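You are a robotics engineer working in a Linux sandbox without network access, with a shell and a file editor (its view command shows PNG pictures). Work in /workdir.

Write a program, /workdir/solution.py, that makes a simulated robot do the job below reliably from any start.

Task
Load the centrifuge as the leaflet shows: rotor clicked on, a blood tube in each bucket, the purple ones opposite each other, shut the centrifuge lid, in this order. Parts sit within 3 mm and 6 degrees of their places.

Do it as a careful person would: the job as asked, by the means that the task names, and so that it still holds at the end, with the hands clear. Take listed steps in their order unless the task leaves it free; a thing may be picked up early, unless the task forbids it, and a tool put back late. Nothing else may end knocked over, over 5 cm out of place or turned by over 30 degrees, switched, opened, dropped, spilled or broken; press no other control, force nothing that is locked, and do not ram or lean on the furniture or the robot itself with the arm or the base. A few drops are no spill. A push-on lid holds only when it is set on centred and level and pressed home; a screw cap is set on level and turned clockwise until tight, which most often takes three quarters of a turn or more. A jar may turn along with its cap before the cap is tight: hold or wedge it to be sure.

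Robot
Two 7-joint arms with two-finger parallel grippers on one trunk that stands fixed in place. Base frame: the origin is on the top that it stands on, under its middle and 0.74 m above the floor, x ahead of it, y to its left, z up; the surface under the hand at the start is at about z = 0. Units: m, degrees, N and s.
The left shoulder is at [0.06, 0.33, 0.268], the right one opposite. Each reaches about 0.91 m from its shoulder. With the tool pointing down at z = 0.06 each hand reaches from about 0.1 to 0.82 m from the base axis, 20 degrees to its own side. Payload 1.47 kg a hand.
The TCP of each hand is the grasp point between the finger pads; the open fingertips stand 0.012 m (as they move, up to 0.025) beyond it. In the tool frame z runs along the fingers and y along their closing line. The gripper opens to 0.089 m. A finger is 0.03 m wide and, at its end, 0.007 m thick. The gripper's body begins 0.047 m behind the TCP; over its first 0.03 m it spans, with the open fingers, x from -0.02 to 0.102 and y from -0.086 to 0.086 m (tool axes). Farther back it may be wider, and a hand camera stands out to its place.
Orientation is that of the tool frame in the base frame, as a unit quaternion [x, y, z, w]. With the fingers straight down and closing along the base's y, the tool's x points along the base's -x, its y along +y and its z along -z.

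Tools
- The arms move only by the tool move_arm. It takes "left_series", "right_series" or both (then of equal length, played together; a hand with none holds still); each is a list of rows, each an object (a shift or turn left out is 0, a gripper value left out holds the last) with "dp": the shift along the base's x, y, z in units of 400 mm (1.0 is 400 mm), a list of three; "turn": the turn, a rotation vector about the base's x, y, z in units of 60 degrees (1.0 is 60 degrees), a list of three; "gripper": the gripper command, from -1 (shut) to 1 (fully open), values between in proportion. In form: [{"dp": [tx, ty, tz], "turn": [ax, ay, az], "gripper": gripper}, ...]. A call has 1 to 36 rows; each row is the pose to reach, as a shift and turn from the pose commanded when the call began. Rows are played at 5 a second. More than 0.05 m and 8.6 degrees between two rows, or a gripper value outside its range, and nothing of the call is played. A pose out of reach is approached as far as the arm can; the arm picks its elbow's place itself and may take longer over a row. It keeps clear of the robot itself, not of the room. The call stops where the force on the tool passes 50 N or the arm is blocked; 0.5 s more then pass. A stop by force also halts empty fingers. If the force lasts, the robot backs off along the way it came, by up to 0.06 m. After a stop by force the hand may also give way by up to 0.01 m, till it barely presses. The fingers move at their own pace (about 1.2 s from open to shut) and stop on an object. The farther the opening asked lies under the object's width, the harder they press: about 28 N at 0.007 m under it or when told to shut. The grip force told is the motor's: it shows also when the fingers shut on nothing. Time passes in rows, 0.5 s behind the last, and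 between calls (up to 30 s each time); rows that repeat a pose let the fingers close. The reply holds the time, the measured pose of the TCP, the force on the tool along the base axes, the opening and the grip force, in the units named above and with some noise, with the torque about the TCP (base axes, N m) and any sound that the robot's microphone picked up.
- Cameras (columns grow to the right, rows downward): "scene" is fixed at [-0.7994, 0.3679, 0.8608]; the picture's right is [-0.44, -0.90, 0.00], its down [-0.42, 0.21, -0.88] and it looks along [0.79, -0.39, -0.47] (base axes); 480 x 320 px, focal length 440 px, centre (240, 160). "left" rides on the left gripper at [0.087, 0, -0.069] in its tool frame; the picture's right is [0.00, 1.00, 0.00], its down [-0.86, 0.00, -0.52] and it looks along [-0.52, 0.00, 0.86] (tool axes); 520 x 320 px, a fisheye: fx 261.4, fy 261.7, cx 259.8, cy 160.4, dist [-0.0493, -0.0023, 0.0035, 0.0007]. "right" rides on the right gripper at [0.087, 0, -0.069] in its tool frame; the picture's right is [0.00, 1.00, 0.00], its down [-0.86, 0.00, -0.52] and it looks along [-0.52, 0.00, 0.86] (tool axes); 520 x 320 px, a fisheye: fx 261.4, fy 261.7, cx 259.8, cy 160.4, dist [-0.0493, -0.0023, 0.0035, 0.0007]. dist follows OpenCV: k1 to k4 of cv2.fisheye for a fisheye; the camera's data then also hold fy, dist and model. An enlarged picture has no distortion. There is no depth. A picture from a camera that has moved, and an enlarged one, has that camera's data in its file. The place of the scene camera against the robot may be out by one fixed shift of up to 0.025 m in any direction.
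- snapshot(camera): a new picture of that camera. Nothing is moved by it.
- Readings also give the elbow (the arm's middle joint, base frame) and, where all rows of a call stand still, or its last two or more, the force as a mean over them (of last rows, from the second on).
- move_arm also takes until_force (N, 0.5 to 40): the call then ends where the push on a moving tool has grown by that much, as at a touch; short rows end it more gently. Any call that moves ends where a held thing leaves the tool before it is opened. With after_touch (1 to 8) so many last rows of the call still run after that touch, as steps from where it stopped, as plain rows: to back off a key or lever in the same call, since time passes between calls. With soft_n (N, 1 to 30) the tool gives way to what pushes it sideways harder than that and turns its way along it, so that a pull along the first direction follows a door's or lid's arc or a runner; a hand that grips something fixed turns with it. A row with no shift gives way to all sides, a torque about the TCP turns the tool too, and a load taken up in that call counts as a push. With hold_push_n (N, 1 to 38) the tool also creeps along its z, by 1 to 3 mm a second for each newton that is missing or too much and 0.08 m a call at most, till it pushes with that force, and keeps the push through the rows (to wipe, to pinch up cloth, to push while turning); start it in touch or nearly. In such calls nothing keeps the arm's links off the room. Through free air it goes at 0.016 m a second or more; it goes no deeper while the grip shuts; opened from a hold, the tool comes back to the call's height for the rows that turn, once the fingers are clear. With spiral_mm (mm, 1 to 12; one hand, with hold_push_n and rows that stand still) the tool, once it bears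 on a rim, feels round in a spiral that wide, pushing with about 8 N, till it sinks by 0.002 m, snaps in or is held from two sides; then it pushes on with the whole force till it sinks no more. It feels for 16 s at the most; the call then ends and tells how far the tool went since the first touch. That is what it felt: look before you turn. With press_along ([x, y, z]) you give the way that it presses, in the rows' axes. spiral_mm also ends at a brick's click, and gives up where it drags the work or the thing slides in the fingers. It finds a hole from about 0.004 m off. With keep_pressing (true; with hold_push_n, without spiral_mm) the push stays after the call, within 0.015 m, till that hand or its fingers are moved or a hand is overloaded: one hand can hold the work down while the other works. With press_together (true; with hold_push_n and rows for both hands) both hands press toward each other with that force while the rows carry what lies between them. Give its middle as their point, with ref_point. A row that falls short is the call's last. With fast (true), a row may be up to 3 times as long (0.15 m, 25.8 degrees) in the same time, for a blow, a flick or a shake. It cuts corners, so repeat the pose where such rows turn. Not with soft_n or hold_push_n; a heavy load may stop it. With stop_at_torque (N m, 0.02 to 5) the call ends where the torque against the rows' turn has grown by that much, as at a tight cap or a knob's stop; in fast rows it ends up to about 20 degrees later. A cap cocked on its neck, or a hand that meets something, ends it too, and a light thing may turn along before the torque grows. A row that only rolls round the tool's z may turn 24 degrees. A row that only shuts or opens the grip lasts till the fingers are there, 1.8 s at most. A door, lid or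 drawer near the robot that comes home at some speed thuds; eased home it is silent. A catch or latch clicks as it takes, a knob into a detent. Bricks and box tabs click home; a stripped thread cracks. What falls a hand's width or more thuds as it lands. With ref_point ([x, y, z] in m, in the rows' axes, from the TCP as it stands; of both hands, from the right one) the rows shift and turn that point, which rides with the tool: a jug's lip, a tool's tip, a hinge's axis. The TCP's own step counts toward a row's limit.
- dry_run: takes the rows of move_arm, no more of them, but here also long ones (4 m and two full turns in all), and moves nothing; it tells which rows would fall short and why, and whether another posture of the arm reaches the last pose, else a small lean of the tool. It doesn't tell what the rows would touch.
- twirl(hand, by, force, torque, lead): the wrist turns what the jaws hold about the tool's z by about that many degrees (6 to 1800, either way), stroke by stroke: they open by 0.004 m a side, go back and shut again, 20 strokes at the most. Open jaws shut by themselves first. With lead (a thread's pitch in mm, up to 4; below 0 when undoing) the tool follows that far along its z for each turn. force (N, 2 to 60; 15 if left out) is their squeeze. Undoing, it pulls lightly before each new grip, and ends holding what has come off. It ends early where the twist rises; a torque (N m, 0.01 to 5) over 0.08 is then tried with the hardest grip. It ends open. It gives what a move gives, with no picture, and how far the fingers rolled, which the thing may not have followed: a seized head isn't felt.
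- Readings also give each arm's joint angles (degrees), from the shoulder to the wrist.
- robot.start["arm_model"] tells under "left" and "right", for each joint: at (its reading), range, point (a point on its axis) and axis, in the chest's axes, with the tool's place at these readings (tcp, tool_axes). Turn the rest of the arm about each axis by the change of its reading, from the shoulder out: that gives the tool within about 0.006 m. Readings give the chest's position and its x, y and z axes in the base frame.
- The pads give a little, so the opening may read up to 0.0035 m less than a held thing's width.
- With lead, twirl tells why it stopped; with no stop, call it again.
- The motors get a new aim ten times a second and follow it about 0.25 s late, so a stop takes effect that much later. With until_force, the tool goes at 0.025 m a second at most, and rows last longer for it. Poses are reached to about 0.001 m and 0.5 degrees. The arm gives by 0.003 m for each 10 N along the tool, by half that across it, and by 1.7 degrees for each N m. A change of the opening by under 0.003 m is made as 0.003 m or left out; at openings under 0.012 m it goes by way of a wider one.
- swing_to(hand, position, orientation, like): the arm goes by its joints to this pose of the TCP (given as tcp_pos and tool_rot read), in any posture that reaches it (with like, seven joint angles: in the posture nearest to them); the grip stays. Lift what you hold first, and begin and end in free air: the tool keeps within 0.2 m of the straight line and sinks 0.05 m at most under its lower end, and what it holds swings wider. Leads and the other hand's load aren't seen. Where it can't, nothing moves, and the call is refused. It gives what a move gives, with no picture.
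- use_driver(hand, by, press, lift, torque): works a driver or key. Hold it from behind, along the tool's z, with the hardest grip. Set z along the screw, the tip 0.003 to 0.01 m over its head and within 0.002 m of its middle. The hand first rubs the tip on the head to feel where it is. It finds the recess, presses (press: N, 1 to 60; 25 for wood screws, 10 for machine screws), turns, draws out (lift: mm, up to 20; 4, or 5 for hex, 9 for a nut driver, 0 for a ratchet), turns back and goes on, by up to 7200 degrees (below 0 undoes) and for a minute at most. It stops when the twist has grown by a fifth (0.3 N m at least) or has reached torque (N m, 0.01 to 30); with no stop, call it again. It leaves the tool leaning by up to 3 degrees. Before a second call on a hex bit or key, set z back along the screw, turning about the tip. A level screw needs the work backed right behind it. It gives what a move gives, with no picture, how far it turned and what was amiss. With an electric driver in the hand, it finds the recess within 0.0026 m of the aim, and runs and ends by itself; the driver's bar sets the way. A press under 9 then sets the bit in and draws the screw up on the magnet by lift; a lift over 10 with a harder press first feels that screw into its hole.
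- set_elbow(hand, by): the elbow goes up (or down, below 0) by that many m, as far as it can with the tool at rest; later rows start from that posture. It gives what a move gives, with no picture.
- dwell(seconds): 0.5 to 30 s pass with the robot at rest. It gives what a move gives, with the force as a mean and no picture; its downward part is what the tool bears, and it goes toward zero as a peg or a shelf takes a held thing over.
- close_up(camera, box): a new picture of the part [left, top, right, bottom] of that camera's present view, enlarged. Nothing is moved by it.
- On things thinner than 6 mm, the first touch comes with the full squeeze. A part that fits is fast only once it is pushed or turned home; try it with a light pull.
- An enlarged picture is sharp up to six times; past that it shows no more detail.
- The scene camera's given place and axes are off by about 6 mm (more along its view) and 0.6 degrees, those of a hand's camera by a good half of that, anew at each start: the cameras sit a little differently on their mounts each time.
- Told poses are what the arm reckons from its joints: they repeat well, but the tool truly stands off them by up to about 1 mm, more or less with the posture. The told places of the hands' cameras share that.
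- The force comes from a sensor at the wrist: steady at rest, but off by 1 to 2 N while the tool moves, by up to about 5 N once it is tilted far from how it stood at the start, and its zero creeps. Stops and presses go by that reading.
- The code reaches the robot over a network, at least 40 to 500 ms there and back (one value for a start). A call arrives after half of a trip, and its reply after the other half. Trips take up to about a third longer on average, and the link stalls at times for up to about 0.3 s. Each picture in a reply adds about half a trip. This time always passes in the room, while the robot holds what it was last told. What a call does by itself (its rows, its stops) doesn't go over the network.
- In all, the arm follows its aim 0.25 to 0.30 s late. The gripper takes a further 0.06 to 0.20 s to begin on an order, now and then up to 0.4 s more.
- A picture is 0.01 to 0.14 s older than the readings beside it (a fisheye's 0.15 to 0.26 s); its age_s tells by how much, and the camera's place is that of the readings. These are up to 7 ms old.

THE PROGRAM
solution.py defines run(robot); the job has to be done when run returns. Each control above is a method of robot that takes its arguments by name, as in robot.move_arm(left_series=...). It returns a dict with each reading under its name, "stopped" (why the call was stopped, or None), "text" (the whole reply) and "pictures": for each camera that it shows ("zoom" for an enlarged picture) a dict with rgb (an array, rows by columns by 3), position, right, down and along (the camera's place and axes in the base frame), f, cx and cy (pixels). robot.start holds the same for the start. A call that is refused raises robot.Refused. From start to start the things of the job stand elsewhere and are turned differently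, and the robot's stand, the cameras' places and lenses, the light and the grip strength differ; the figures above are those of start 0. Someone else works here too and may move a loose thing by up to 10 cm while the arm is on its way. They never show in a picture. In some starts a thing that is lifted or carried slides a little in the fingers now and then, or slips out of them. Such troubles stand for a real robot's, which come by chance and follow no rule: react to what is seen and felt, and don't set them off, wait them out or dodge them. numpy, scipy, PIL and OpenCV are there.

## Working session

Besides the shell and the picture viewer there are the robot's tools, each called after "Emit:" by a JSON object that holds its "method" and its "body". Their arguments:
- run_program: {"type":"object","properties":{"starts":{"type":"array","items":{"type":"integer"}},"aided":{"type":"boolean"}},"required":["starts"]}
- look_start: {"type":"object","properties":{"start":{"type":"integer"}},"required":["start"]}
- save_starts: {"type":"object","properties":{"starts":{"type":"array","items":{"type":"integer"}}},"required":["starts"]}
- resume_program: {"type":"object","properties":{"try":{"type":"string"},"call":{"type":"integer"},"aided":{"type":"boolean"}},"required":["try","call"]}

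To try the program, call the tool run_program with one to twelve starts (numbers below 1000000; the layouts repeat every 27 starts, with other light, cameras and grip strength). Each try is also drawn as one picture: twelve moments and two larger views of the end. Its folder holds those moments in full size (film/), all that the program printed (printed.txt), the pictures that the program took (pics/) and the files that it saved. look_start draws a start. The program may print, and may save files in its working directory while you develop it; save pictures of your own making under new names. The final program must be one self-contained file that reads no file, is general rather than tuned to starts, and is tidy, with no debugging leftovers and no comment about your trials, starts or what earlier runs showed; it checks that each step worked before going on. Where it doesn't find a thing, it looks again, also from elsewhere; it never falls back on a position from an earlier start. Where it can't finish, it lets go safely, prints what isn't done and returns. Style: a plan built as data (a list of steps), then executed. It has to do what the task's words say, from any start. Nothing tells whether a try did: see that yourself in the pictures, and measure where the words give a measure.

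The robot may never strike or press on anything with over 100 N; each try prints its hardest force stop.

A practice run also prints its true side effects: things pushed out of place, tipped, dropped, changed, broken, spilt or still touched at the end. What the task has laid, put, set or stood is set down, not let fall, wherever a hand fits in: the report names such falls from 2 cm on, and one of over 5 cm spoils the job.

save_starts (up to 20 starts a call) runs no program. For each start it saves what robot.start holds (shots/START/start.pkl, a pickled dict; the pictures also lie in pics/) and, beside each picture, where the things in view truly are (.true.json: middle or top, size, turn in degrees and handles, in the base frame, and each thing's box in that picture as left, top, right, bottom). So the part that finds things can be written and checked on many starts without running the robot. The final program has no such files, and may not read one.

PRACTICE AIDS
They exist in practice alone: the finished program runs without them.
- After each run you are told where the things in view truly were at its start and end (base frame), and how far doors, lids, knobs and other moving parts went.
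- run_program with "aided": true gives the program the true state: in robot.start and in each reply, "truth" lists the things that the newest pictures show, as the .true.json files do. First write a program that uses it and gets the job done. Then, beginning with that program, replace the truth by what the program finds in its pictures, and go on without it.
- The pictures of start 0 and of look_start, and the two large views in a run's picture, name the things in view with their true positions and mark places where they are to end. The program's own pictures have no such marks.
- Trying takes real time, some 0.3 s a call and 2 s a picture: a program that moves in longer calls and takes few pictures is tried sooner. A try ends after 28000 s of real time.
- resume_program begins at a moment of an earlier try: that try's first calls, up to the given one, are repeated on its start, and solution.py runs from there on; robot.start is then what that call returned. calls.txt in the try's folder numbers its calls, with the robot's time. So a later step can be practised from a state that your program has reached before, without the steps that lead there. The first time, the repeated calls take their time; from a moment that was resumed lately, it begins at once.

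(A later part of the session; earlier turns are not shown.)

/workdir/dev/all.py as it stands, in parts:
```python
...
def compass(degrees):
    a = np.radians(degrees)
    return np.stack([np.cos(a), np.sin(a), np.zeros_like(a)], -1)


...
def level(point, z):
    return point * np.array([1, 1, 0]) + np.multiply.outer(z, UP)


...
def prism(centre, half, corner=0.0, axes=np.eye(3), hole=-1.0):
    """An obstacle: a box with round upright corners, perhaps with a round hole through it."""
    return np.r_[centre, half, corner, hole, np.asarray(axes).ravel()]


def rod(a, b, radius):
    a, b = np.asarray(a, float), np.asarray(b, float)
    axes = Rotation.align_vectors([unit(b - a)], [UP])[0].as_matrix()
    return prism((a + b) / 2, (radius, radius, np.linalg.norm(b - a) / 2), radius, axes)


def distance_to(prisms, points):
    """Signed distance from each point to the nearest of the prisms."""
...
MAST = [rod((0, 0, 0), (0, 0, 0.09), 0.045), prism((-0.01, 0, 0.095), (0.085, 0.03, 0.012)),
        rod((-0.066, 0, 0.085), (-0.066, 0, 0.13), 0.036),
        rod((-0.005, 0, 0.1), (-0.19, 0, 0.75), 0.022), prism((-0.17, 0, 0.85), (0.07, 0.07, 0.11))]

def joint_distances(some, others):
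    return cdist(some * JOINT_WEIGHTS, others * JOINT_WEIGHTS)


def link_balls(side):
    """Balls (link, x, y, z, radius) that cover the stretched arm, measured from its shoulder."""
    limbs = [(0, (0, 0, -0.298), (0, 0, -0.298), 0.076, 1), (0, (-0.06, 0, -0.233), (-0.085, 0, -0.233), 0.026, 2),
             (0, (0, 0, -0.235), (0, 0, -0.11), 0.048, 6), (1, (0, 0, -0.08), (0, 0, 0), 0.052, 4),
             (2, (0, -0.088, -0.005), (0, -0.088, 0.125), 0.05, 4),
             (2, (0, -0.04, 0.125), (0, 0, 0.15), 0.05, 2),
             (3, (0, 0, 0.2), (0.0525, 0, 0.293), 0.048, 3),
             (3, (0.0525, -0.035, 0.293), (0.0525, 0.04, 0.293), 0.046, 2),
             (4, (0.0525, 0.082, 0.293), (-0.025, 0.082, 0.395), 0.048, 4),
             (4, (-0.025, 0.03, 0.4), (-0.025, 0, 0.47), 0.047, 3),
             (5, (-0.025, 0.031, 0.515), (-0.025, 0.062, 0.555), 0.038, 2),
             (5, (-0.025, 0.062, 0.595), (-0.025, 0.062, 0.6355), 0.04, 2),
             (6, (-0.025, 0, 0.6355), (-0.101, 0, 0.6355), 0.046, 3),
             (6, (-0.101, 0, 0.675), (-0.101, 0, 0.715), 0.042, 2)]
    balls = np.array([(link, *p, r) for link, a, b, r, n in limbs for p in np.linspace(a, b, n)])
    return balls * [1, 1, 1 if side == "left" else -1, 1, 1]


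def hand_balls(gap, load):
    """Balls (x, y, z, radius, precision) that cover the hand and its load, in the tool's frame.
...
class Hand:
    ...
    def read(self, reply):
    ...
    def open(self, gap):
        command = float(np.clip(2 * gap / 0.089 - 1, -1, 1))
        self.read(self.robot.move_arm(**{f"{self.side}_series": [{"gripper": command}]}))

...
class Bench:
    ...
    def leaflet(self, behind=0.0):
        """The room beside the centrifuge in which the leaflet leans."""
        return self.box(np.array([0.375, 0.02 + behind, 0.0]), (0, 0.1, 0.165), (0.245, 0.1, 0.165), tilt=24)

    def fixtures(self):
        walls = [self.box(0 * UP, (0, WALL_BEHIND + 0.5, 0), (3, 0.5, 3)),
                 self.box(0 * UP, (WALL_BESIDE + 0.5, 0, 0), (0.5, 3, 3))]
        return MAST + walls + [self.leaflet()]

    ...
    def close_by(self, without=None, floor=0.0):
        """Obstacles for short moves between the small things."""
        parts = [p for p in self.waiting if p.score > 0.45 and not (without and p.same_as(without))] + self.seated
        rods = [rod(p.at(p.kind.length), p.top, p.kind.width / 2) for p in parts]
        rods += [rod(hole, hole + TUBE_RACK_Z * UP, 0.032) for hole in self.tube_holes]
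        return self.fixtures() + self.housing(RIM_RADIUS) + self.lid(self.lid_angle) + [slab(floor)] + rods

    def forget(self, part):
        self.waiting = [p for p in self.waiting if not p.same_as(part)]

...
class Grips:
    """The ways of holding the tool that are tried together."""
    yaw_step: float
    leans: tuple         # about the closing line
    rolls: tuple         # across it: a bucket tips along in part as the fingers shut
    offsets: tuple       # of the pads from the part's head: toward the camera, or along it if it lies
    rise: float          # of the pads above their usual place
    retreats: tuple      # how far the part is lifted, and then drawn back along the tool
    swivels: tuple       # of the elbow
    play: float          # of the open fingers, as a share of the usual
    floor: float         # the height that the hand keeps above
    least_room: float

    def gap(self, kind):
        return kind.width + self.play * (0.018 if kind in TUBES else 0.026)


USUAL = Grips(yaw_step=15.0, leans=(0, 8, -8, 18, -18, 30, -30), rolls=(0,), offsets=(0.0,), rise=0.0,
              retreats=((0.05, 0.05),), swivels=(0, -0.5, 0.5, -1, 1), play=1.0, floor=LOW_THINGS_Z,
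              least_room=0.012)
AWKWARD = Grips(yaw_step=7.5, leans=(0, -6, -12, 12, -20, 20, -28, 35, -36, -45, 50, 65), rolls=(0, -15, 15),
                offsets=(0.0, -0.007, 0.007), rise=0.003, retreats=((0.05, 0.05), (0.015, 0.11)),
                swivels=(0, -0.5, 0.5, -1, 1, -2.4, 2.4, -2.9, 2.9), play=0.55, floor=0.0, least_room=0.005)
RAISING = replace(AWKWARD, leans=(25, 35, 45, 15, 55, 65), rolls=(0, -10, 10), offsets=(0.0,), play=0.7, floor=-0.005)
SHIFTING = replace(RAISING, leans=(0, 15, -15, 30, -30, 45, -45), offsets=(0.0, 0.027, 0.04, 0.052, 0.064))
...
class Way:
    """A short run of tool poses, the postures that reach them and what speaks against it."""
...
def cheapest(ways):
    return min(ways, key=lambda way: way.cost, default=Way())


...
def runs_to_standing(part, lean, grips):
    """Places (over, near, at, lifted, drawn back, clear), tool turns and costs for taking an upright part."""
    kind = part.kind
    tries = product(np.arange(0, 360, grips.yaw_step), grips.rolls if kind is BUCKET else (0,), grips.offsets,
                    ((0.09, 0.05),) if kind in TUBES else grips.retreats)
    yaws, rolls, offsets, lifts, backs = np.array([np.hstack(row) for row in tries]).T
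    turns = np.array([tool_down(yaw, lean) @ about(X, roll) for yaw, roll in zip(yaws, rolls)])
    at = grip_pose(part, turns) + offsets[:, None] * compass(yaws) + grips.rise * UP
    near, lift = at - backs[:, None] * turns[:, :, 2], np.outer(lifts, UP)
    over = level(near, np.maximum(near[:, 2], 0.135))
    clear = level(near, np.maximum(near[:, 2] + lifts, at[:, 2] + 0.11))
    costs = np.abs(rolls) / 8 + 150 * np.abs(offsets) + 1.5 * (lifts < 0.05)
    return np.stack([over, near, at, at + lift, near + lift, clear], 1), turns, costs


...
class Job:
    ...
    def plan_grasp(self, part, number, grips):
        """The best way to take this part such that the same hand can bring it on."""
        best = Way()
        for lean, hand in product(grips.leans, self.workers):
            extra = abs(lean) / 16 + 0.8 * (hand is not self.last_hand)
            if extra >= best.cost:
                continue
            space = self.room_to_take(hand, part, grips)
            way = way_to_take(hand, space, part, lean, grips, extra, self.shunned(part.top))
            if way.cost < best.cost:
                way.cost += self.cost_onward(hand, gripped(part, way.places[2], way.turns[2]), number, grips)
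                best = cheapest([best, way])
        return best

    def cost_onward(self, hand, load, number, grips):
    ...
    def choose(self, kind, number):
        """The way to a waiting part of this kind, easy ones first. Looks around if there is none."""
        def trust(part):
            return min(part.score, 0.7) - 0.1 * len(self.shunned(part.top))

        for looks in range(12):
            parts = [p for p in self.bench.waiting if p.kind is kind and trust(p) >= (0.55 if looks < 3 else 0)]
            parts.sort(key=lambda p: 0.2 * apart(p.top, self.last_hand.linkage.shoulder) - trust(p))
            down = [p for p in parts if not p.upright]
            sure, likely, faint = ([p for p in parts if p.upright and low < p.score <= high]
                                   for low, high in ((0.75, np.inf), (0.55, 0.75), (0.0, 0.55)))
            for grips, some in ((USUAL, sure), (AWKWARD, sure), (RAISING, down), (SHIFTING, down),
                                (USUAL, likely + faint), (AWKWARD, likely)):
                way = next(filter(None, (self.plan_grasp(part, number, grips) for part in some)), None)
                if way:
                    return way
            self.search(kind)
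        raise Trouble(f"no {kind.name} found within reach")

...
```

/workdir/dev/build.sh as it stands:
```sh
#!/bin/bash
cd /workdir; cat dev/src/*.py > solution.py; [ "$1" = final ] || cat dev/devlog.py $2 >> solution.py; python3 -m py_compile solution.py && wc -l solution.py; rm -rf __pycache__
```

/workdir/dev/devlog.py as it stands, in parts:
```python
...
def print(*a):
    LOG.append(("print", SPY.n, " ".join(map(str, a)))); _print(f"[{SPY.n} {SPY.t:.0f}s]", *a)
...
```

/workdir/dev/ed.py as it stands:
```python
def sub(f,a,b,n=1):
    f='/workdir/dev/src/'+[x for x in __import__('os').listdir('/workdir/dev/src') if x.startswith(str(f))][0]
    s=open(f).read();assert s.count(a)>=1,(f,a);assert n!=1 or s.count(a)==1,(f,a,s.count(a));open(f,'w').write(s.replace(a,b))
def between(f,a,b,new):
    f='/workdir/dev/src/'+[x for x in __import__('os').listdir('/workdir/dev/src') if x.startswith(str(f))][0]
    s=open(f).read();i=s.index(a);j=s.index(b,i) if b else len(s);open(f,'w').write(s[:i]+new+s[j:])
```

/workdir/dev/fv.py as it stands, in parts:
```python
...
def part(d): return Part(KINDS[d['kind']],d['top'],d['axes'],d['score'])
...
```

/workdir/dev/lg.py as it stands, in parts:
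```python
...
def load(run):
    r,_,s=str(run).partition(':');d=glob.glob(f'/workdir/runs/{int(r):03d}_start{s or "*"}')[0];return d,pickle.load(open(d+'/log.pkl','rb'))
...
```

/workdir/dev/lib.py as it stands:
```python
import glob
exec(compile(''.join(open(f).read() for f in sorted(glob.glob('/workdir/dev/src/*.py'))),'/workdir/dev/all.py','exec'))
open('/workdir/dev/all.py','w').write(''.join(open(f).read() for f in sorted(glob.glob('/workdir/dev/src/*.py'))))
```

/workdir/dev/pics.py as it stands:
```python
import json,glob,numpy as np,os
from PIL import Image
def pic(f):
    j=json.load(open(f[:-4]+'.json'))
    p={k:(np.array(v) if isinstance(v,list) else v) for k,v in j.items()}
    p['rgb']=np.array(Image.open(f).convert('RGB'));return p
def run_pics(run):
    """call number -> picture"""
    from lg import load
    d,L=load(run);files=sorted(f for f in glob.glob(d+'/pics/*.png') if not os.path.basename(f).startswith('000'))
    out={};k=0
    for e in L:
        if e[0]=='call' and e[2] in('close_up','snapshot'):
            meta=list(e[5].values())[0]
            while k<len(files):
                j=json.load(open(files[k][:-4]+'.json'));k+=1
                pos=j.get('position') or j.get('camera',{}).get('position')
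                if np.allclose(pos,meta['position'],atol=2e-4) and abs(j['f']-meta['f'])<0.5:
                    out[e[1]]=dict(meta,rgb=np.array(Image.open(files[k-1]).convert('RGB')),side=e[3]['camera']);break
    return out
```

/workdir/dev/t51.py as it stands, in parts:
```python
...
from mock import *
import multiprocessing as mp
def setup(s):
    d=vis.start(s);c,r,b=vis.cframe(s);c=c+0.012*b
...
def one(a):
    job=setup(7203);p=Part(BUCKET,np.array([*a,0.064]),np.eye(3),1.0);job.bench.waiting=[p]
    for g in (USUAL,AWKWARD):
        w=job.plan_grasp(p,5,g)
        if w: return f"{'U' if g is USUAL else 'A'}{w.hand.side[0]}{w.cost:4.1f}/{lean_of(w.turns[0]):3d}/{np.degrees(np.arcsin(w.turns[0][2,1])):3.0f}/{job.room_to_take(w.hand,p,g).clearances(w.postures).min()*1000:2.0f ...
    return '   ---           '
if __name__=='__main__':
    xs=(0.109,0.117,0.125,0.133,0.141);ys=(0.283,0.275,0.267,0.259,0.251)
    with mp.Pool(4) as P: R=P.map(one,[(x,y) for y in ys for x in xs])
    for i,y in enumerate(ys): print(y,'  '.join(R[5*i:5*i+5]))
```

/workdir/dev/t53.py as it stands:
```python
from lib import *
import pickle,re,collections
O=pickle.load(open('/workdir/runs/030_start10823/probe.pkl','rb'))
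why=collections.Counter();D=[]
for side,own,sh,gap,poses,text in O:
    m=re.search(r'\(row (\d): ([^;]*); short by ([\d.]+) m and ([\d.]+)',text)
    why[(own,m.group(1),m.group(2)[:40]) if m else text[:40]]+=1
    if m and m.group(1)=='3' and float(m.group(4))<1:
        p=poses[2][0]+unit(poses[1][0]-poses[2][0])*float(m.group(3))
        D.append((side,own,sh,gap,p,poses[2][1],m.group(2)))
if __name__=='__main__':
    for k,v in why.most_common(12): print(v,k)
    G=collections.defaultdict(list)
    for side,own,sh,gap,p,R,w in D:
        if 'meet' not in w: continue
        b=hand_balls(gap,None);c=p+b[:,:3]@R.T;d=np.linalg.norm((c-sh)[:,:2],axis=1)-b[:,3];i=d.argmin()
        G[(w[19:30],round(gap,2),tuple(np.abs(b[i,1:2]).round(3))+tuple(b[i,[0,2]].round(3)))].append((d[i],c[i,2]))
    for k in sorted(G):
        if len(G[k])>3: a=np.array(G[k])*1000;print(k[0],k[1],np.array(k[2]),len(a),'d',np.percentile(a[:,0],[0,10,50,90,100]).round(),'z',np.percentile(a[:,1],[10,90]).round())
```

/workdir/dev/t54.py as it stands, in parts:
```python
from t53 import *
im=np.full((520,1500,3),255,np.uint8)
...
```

View /workdir/v/m1.png

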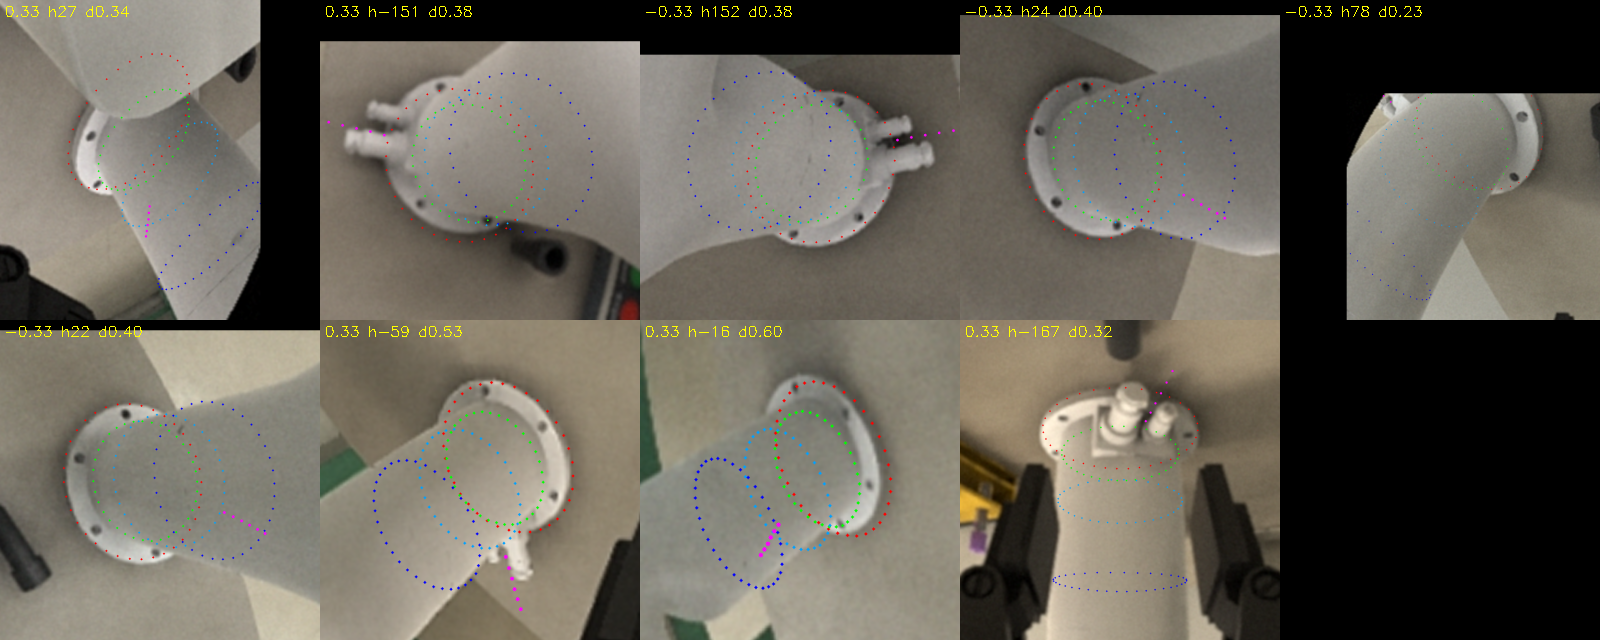

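```bash
cd /workdir/dev; sed -i 's/^from t53 import \*/from t53 import *\nfrom PIL import Image/' t54.py; python3 t54.py && echo ok
```

```text
ok
```

View /workdir/v/m1.png

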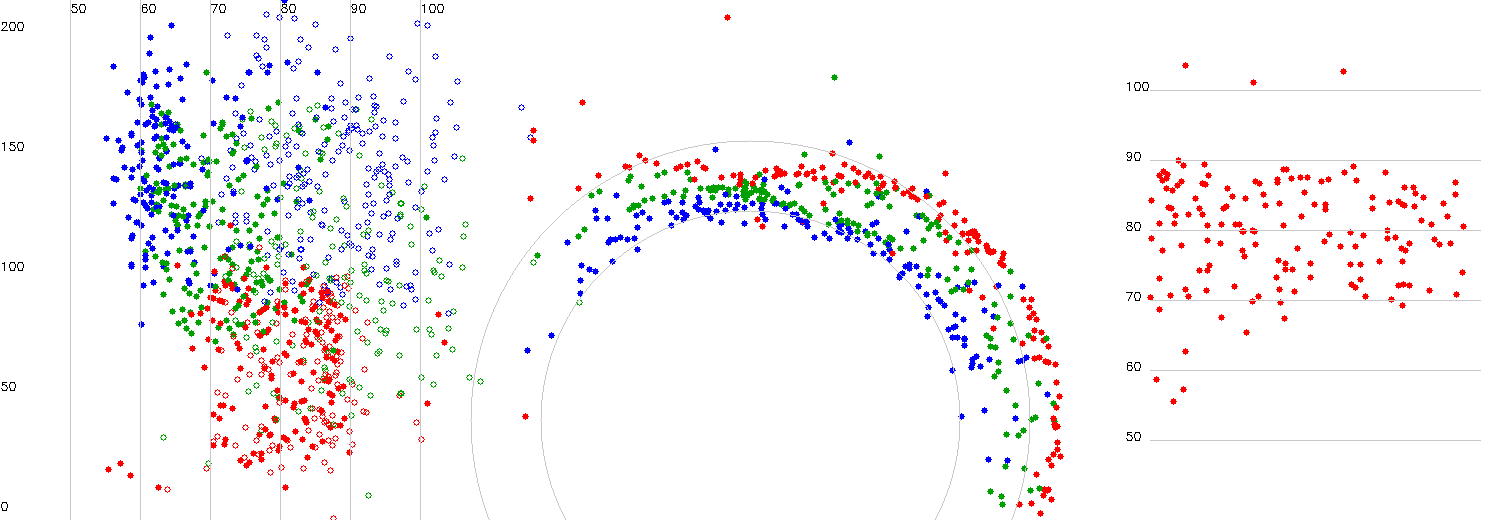

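```bash
cd /workdir/dev; cat > t55.py <<'EOF'
from t53 import *
S=[(own,p+hand_balls(gap,None)[:,:3]@R.T-level(sh,0.0),hand_balls(gap,None)[:,3]) for side,own,sh,gap,p,R,w in D if 'body' in w]
C=np.array([s[1] for s in S],float);Rr=np.array([s[2] for s in S]);own=np.array([s[0] for s in S])
def d64(P,pts):
    out=[]
    for p in P:
        l=pts-p[:3];dx,dy=np.abs(l[...,0])-p[3]+p[6],np.abs(l[...,1])-p[4]+p[6]
        j=lambda a,b:np.hypot(np.maximum(a,0),np.maximum(b,0))+np.minimum(np.maximum(a,b),0)
        out.append(j(j(dx,dy)-p[6],np.abs(l[...,2])-p[5]))
    return np.min(out,0)
def prisms(v):
    x0,a,b,c,top,r,m,top2=v
    return [prism((x0,0,0),(a-m,b-m,top-m),c-m),prism((0,0,0),(r-m,r-m,top2-m),r-m)],m
def res1(v):
    P,m=prisms(v);return ((d64(P,C)-m-Rr).min(1))*1000
def res2(v):
    x,z,r,x2,z2,r2=v[:6]
    d=np.minimum(np.linalg.norm(C-[x,0,z],axis=2)-r,np.linalg.norm(C-[x2,0,z2],axis=2)-r2)
    d=np.minimum(d,d64([prism((0,0,0),(v[6],v[6],0.17),v[6])],C))
    return (d-Rr).min(1)*1000
for f,v in ((res1,[0,0.088,0.071,0.06,0.095,0.061,0.01,0.17]),(res2,[0.018,0.065,0.071,0.018,0.03,0.07,0.061])):
    r=least_squares(f,v,loss='cauchy',f_scale=1.5,x_scale=0.01)
    print((r.x*1000).round(1),'res',np.percentile(r.fun,[1,5,25,50,75,95,99]).round(1),'own/other',np.median(r.fun[own]).round(1),np.median(r.fun[~own]).round(1))
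EOF
python3 t55.py
```

```text
[ -6.1  93.8  70.1  70.2  88.5  62.5  -0.7 226.7] res [-11.4  -5.8  -2.1  -0.    1.4   5.1  13.1] own/other 0.4 -0.7
[19.  70.5 69.6 16.3 53.3 71.7 62.9] res [-8.9 -5.6 -1.6  0.1  2.3 12.  29.3] own/other 0.7 -0.6
```

```bash
cd /workdir/dev; cat > /tmp/e.py <<'EOF'
from ed import *
sub(2,'''    limbs = [(0, (0, 0, -0.298), (0, 0, -0.298), 0.076, 1), (0, (-0.06, 0, -0.233), (-0.085, 0, -0.233), 0.026, 2),
             (0, (0, 0, -0.235), (0, 0, -0.11), 0.048, 6), (1, (0, 0, -0.08), (0, 0, 0), 0.052, 4),
''','''    limbs = [(0, (0, 0, -0.235), (0, 0, -0.11), 0.05, 4), (1, (0, 0, -0.08), (0, 0, 0), 0.052, 4),
''')
sub(2,'''

def joint_distances''','''# The room around each arm's foot that the robot keeps its hands out of.
FEET = [shape for y in (-0.33, 0.33) for shape in (prism((0.054, y, 0), (0.093, 0.069, 0.088), 0.069),
                                                   rod((0.06, y, 0), (0.06, y, 0.16), 0.061))]


def joint_distances''')
sub(5,'return MAST + walls + [self.leaflet()]','return MAST + FEET + walls + [self.leaflet()]')
sub(6,'''    least_room: float

''','''    least_room: float
    highest_cost: float

''')
sub(6,'''              least_room=0.012)''','''              least_room=0.012, highest_cost=14.0)''')
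sub(6,'''play=0.55, floor=0.0, least_room=0.005)''','''play=0.55, floor=0.0,
                least_room=0.005, highest_cost=np.inf)''')
sub(7,'''                best = cheapest([best, way])
        return best
''','''                best = cheapest([best, way])
        return best if best.cost < grips.highest_cost else Way()
''')
EOF
PYTHONPATH=. python3 /tmp/e.py; python3 - <<'EOF'
s=open('t51.py').read()
s=s.replace("setup(7203)","setup(S)").replace("import multiprocessing as mp","import multiprocessing as mp\nS=int(sys.argv[1]);X0,Y0=map(float,sys.argv[2:4])")
s=s.replace("xs=(0.109,0.117,0.125,0.133,0.141);ys=(0.283,0.275,0.267,0.259,0.251)","xs=X0+np.array([-.008,-.003,0,.003,.008]);ys=Y0+np.array([.005,0,-.005])").replace("print(y,","print(round(y,3),").replace("Pool(4)","Pool(2)")
open('t51.py','w').write(s)
EOF
python3 t51.py 21 0.125 0.267; python3 t51.py 23 0.149 -0.273
```

```text
0.272    ---                ---                ---             Ar17.8/-20/-14/ 7  Ar10.9/-20/-14/16
0.267    ---             Ar18.3/-20/-14/ 6  Ar11.6/-20/-14/12  Ar10.6/-20/-14/22  Ar10.9/-20/-14/17
0.262 Ar 8.9/-20/  0/13  Ar10.6/-20/-14/22  Ar10.5/-20/-14/24  Ar10.1/-12/-15/17  Ar 9.8/-20/-14/22
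-0.268 Al 6.9/-12/  0/15  Al 6.5/-12/  0/19  Al 6.2/-12/  0/21  Al 6.4/-12/  0/14  Al 5.6/-12/  0/21
-0.273 Al 7.9/-12/  0/11  Al 7.9/  0/-15/15  Al 6.6/-12/  0/18  Al 6.2/-12/  0/21  Al 6.1/-12/  0/26
-0.278    ---             Al 9.3/-12/  0/ 6  Al 7.9/  0/-15/14  Al 7.3/  0/-15/21  Al 6.8/-12/  0/13
```

```bash
cd /workdir/dev; python3 lg.py 29:10822 178 226 | grep -v waiting | grep -v " up " | cut -c1-130 | grep -v swing | head -34; python3 fv.py 29:10822 187 194 216 223
```

```text
178 close_up right
  > search
181 snapshot right
182 close_up right
   fit bucket fallen [192.5 -20.1 14.1] d [66.1 25.1 0.4] tilt 173.5 share 0.58
183 close_up right
   fit bucket fallen [213.6 -42.9 13.7] d [0.0 0.0 0.0] tilt 0.0 share 0.00
   chosen bucket [193 -20] right 25.8 lean 0
184 336s r move_ [163.7 57.6 329.4] F[-0.1 0.4 -0.1] g44.9 1r  
186 snapshot right
187 close_up right
   fit bucket fallen [193.6 -19.4 13.7] d [1.1 0.7 -0.4] tilt 0.2 share 0.61
188 dry_run None
189 341s r move_ [146.9 -33.6 134.5] F[-0.4 0.7 -0.1] g44.9 1r [1 1 -0] 
190 346s r move_ [147.2 -33.5 63.7] F[-0.5 0.1 0.8] g45.2 23r [0 0 -106]until_force=6 STOP stopped in row 17  
191 347s r move_ [147.2 -33.5 63.8] F[-0.4 0.4 0.3] g44.9 1r  
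192 348s r move_ [146.6 -34.2 134.2] F[-0.5 0.7 -0.5] g44.9 4r [-0 -0 71] 
193 snapshot right
194 close_up right
   fit bucket fallen [250.3 155.1 13.3] d [28.1 34.7 -0.4] tilt 173.1 share 0.38
195 close_up right
   fit bucket fallen [193.7 -19.4 13.3] d [69.1 17.2 -0.4] tilt 161.5 share 0.63
  ## hang a bucket in ring 6: the fingers missed the bucket
   chosen bucket [194 -19] right 27.1 lean 0
196 355s r move_ [146.5 -34.2 134.6] F[-0.2 0.8 -0.1] g44.9 1r  
199 snapshot right
200 close_up right
   fit bucket fallen [201.8 -24.1 53.3] d [8.0 -4.6 40.0] tilt 6.1 share 0.32
201 close_up right
   fit bucket fallen [172.6 94.5 13.3] d [-3.3 12.5 -0.4] tilt 10.6 share 0.31
  > search
203 snapshot right
204 close_up right
   fit bucket fallen [195.2 -18.5 13.3] d [54.5 19.0 -0.4] tilt 173.6 share 0.74
```

View /workdir/v/m1.png

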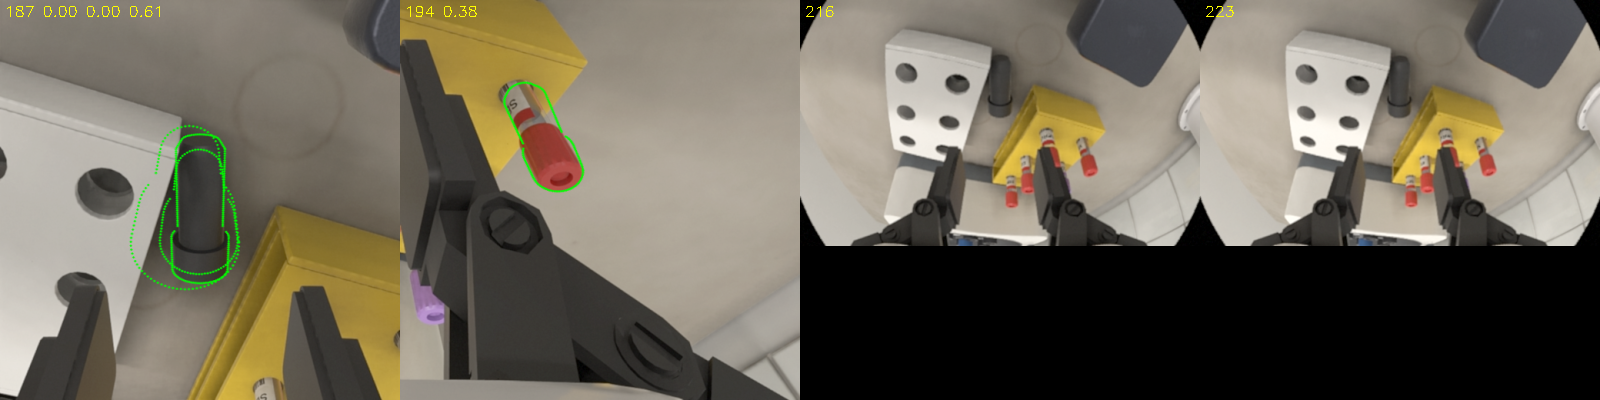

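```bash
cd /workdir/dev; cat > slips.py <<'EOF'
import glob,os
from lg import *
n=0
for d in sorted(glob.glob('/workdir/runs/*_start*')):
    r,s=os.path.basename(d).split('_start')
    if not s.isdigit() or int(r)<int(sys.argv[1]) or not os.path.exists(d+'/log.pkl'): continue
    try: L=pickle.load(open(d+'/log.pkl','rb'))
    except Exception: continue
    n+=1;txt=open(d+'/printed.txt').read();t0=None
    for i,e in enumerate(L):
        if e[0]=='chosen': ch=e
        if e[0]=='call' and e[2]=='move_arm':
            for h in('left','right'):
                if e[3].get(h+'_series',[{}])[0].get('gripper')==-1 and e[4][h+'_finger_gap']>0.008 and (t0 is None or ch[1]>n0): t0=e[4]['t'];n0=e[1]
        if e[0]=='call' and 'left the tool' in str(e[4].get('stopped')):
            h='left' if 'left hand' in e[4]['stopped'] else 'right'
            print(r,s,int(s)%27,e[1],ch[2]['kind'],e[2][:5],'from',f(ch[2]['top'][:2],1000),'at',f(e[4][h+'_tcp_pos'],1000),f"+{e[4]['t']-t0:.1f}s",'OK' if 'loaded and shut' in txt else 'FAIL')
print(n,'runs')
EOF
python3 slips.py 14
```

```text
023 5002 7 37 rotor swing from [481 -461] at [473 -342 281] +3.4s OK
024 70021 10 218 red tube swing from [113 36] at [360 30 305] +5.9s FAIL
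026 3036 12 196 bucket swing from [301 -49] at [327 -5 211] +4.5s FAIL
027 7001 8 34 rotor move_ from [544 -476] at [545 -475 167] +2.2s OK
027 7304 14 162 bucket move_ from [438 114] at [441 112 182] +2.0s OK
027 7607 20 70 bucket swing from [28 -168] at [207 -227 322] +7.8s OK
029 10822 22 91 bucket swing from [22 -112] at [135 -28 372] +6.9s FAIL
029 10825 25 62 bucket move_ from [193 -265] at [194 -262 182] +2.1s OK
84 runs
```

```bash
cd /workdir/dev; cat > /tmp/e.py <<'EOF'
from ed import *
sub(6,'offsets=(0.0, -0.007, 0.007), rise','offsets=(0.0, -0.006, 0.006, -0.01, 0.01), rise')
sub(6,'costs = np.abs(rolls) / 8 + 150 * np.abs(offsets) + 1.5 * (lifts < 0.05)','costs = np.abs(rolls) / 8 + (offsets / 0.006) ** 2 + 1.5 * (lifts < 0.05)')
sub(5,'''    def forget(self, part):''','''    def at_best(self, part):
        """The part where it would have most room, within the doubt about its place."""
        tops = part.top + min(part.doubt, 0.01) * compass(np.arange(0.0, 360.0, 45))
        return replace(part, top=tops[distance_to(self.close_by(part, -1.0), tops).argmax()])

    def forget(self, part):''')
sub(7,'''            for grips, some in ((USUAL, sure), (AWKWARD, sure), (RAISING, down), (SHIFTING, down),
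                                (USUAL, likely + faint), (AWKWARD, likely)):''','''            for grips, some in ((USUAL, sure), (AWKWARD, sure), (AWKWARD, map(self.bench.at_best, sure)),
                                (RAISING, down), (SHIFTING, down), (USUAL, likely + faint), (AWKWARD, likely)):''')
EOF
PYTHONPATH=. python3 /tmp/e.py; python3 t51.py 21 0.125 0.267; ./build.sh dev; python3 mock.py > /tmp/mock_new2.txt 2>&1; grep -c . /tmp/mock_new2.txt; grep -E '!!|<|park' /tmp/mock_new2.txt | sed -E 's/ q \[[^]]*\]//; s/swings.*//' | cut -c1-260
```

```text
0.272    ---             Ar20.1/-28/-13/ 7  Ar17.8/-20/-14/12  Ar17.1/-20/-14/19  Ar11.5/-20/-14/12
0.267 Ar16.2/-20/  0/ 8  Ar17.2/-20/-14/17  Ar11.8/-20/-14/24  Ar10.8/-20/-14/18  Ar10.7/-20/-14/19
0.262 Ar 9.1/-20/  0/13  Ar10.8/-20/-14/21  Ar10.7/-20/-14/23  Ar10.2/-20/-14/27  Ar 9.8/-20/-14/22
2153 solution.py
27
1 L0 R12 L3.4/18 | L3.8/8 L4.2/18 R4.1/-8 R0.7 R4.9/-20 <yaw -68 roll 0 off [0. 0.] lift 0.050 room [0.057 0.02 ]> L12.8/-45 <yaw 105 roll 0 off [0. 0.] lift 0.050 q [  66.   17. -138.  165.   32.   75.    6.] room [0.02  0.033]> | R4.4/18 R1.7/18 R1.3/8 R0.5 
4 R12 L12 R2.3 | R5.8/-30 R5.3/-18 R1.9 R1.2 L2.6 L7.8/-6 <yaw 45 roll 0 off [0.004 0.004] lift 0.050 room [0.038 0.014]> | R2.1 R0.5 R0.6 R0.2 R0.3 R0.3 | lid r 0.6 0 0 
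16 R12 L12 R1.8 | L3.7 R2.7 R2.9/8 R1.9 L3.2/-8 L9.3 <yaw 0 roll 15 off [0.01 0.  ] lift 0.050 room [0.036 0.011]> | L0.8 L1.6/-8 L1.0/-8 L0.3 L0.4 L0.3 | lid r 0.7 0 0 
18 R12 L12 R1.8 | R3.8/-18 L6.0/-8 R2.9 R1.3 L2.0 L5.6/-6 <yaw -15 roll 0 off [ 0.006 -0.002] lift 0.050 room [0.038 0.018]> | L0.9 L1.6/-8 L0.9/-8 L0.3 L0.3 L0.3 | lid r 0.6 0 0 
21 L12 R12 R1.3/8 | L3.3/-8 L2.2 L1.7 L0.7 L5.4/-18 R11.3/-20 <yaw -45 roll -14 off [ 0.007 -0.007] lift 0.050 room [0.055 0.024]> | L2.0 L0.7 L0.2 L0.2 L0.4 L0.4 | lid l 2.6 0 -15 
23 R12 L12 R1.8 | R5.6/-30 R2.1 R1.0 R1.8/8 L2.0 L6.3/-12 <yaw 68 roll 0 off [0.002 0.006] lift 0.050 room [0.046 0.014]> | L1.0 L1.6/-8 L0.8/-8 L0.3 L1.3/8 L0.3 | lid r 0.7 0 0 
```

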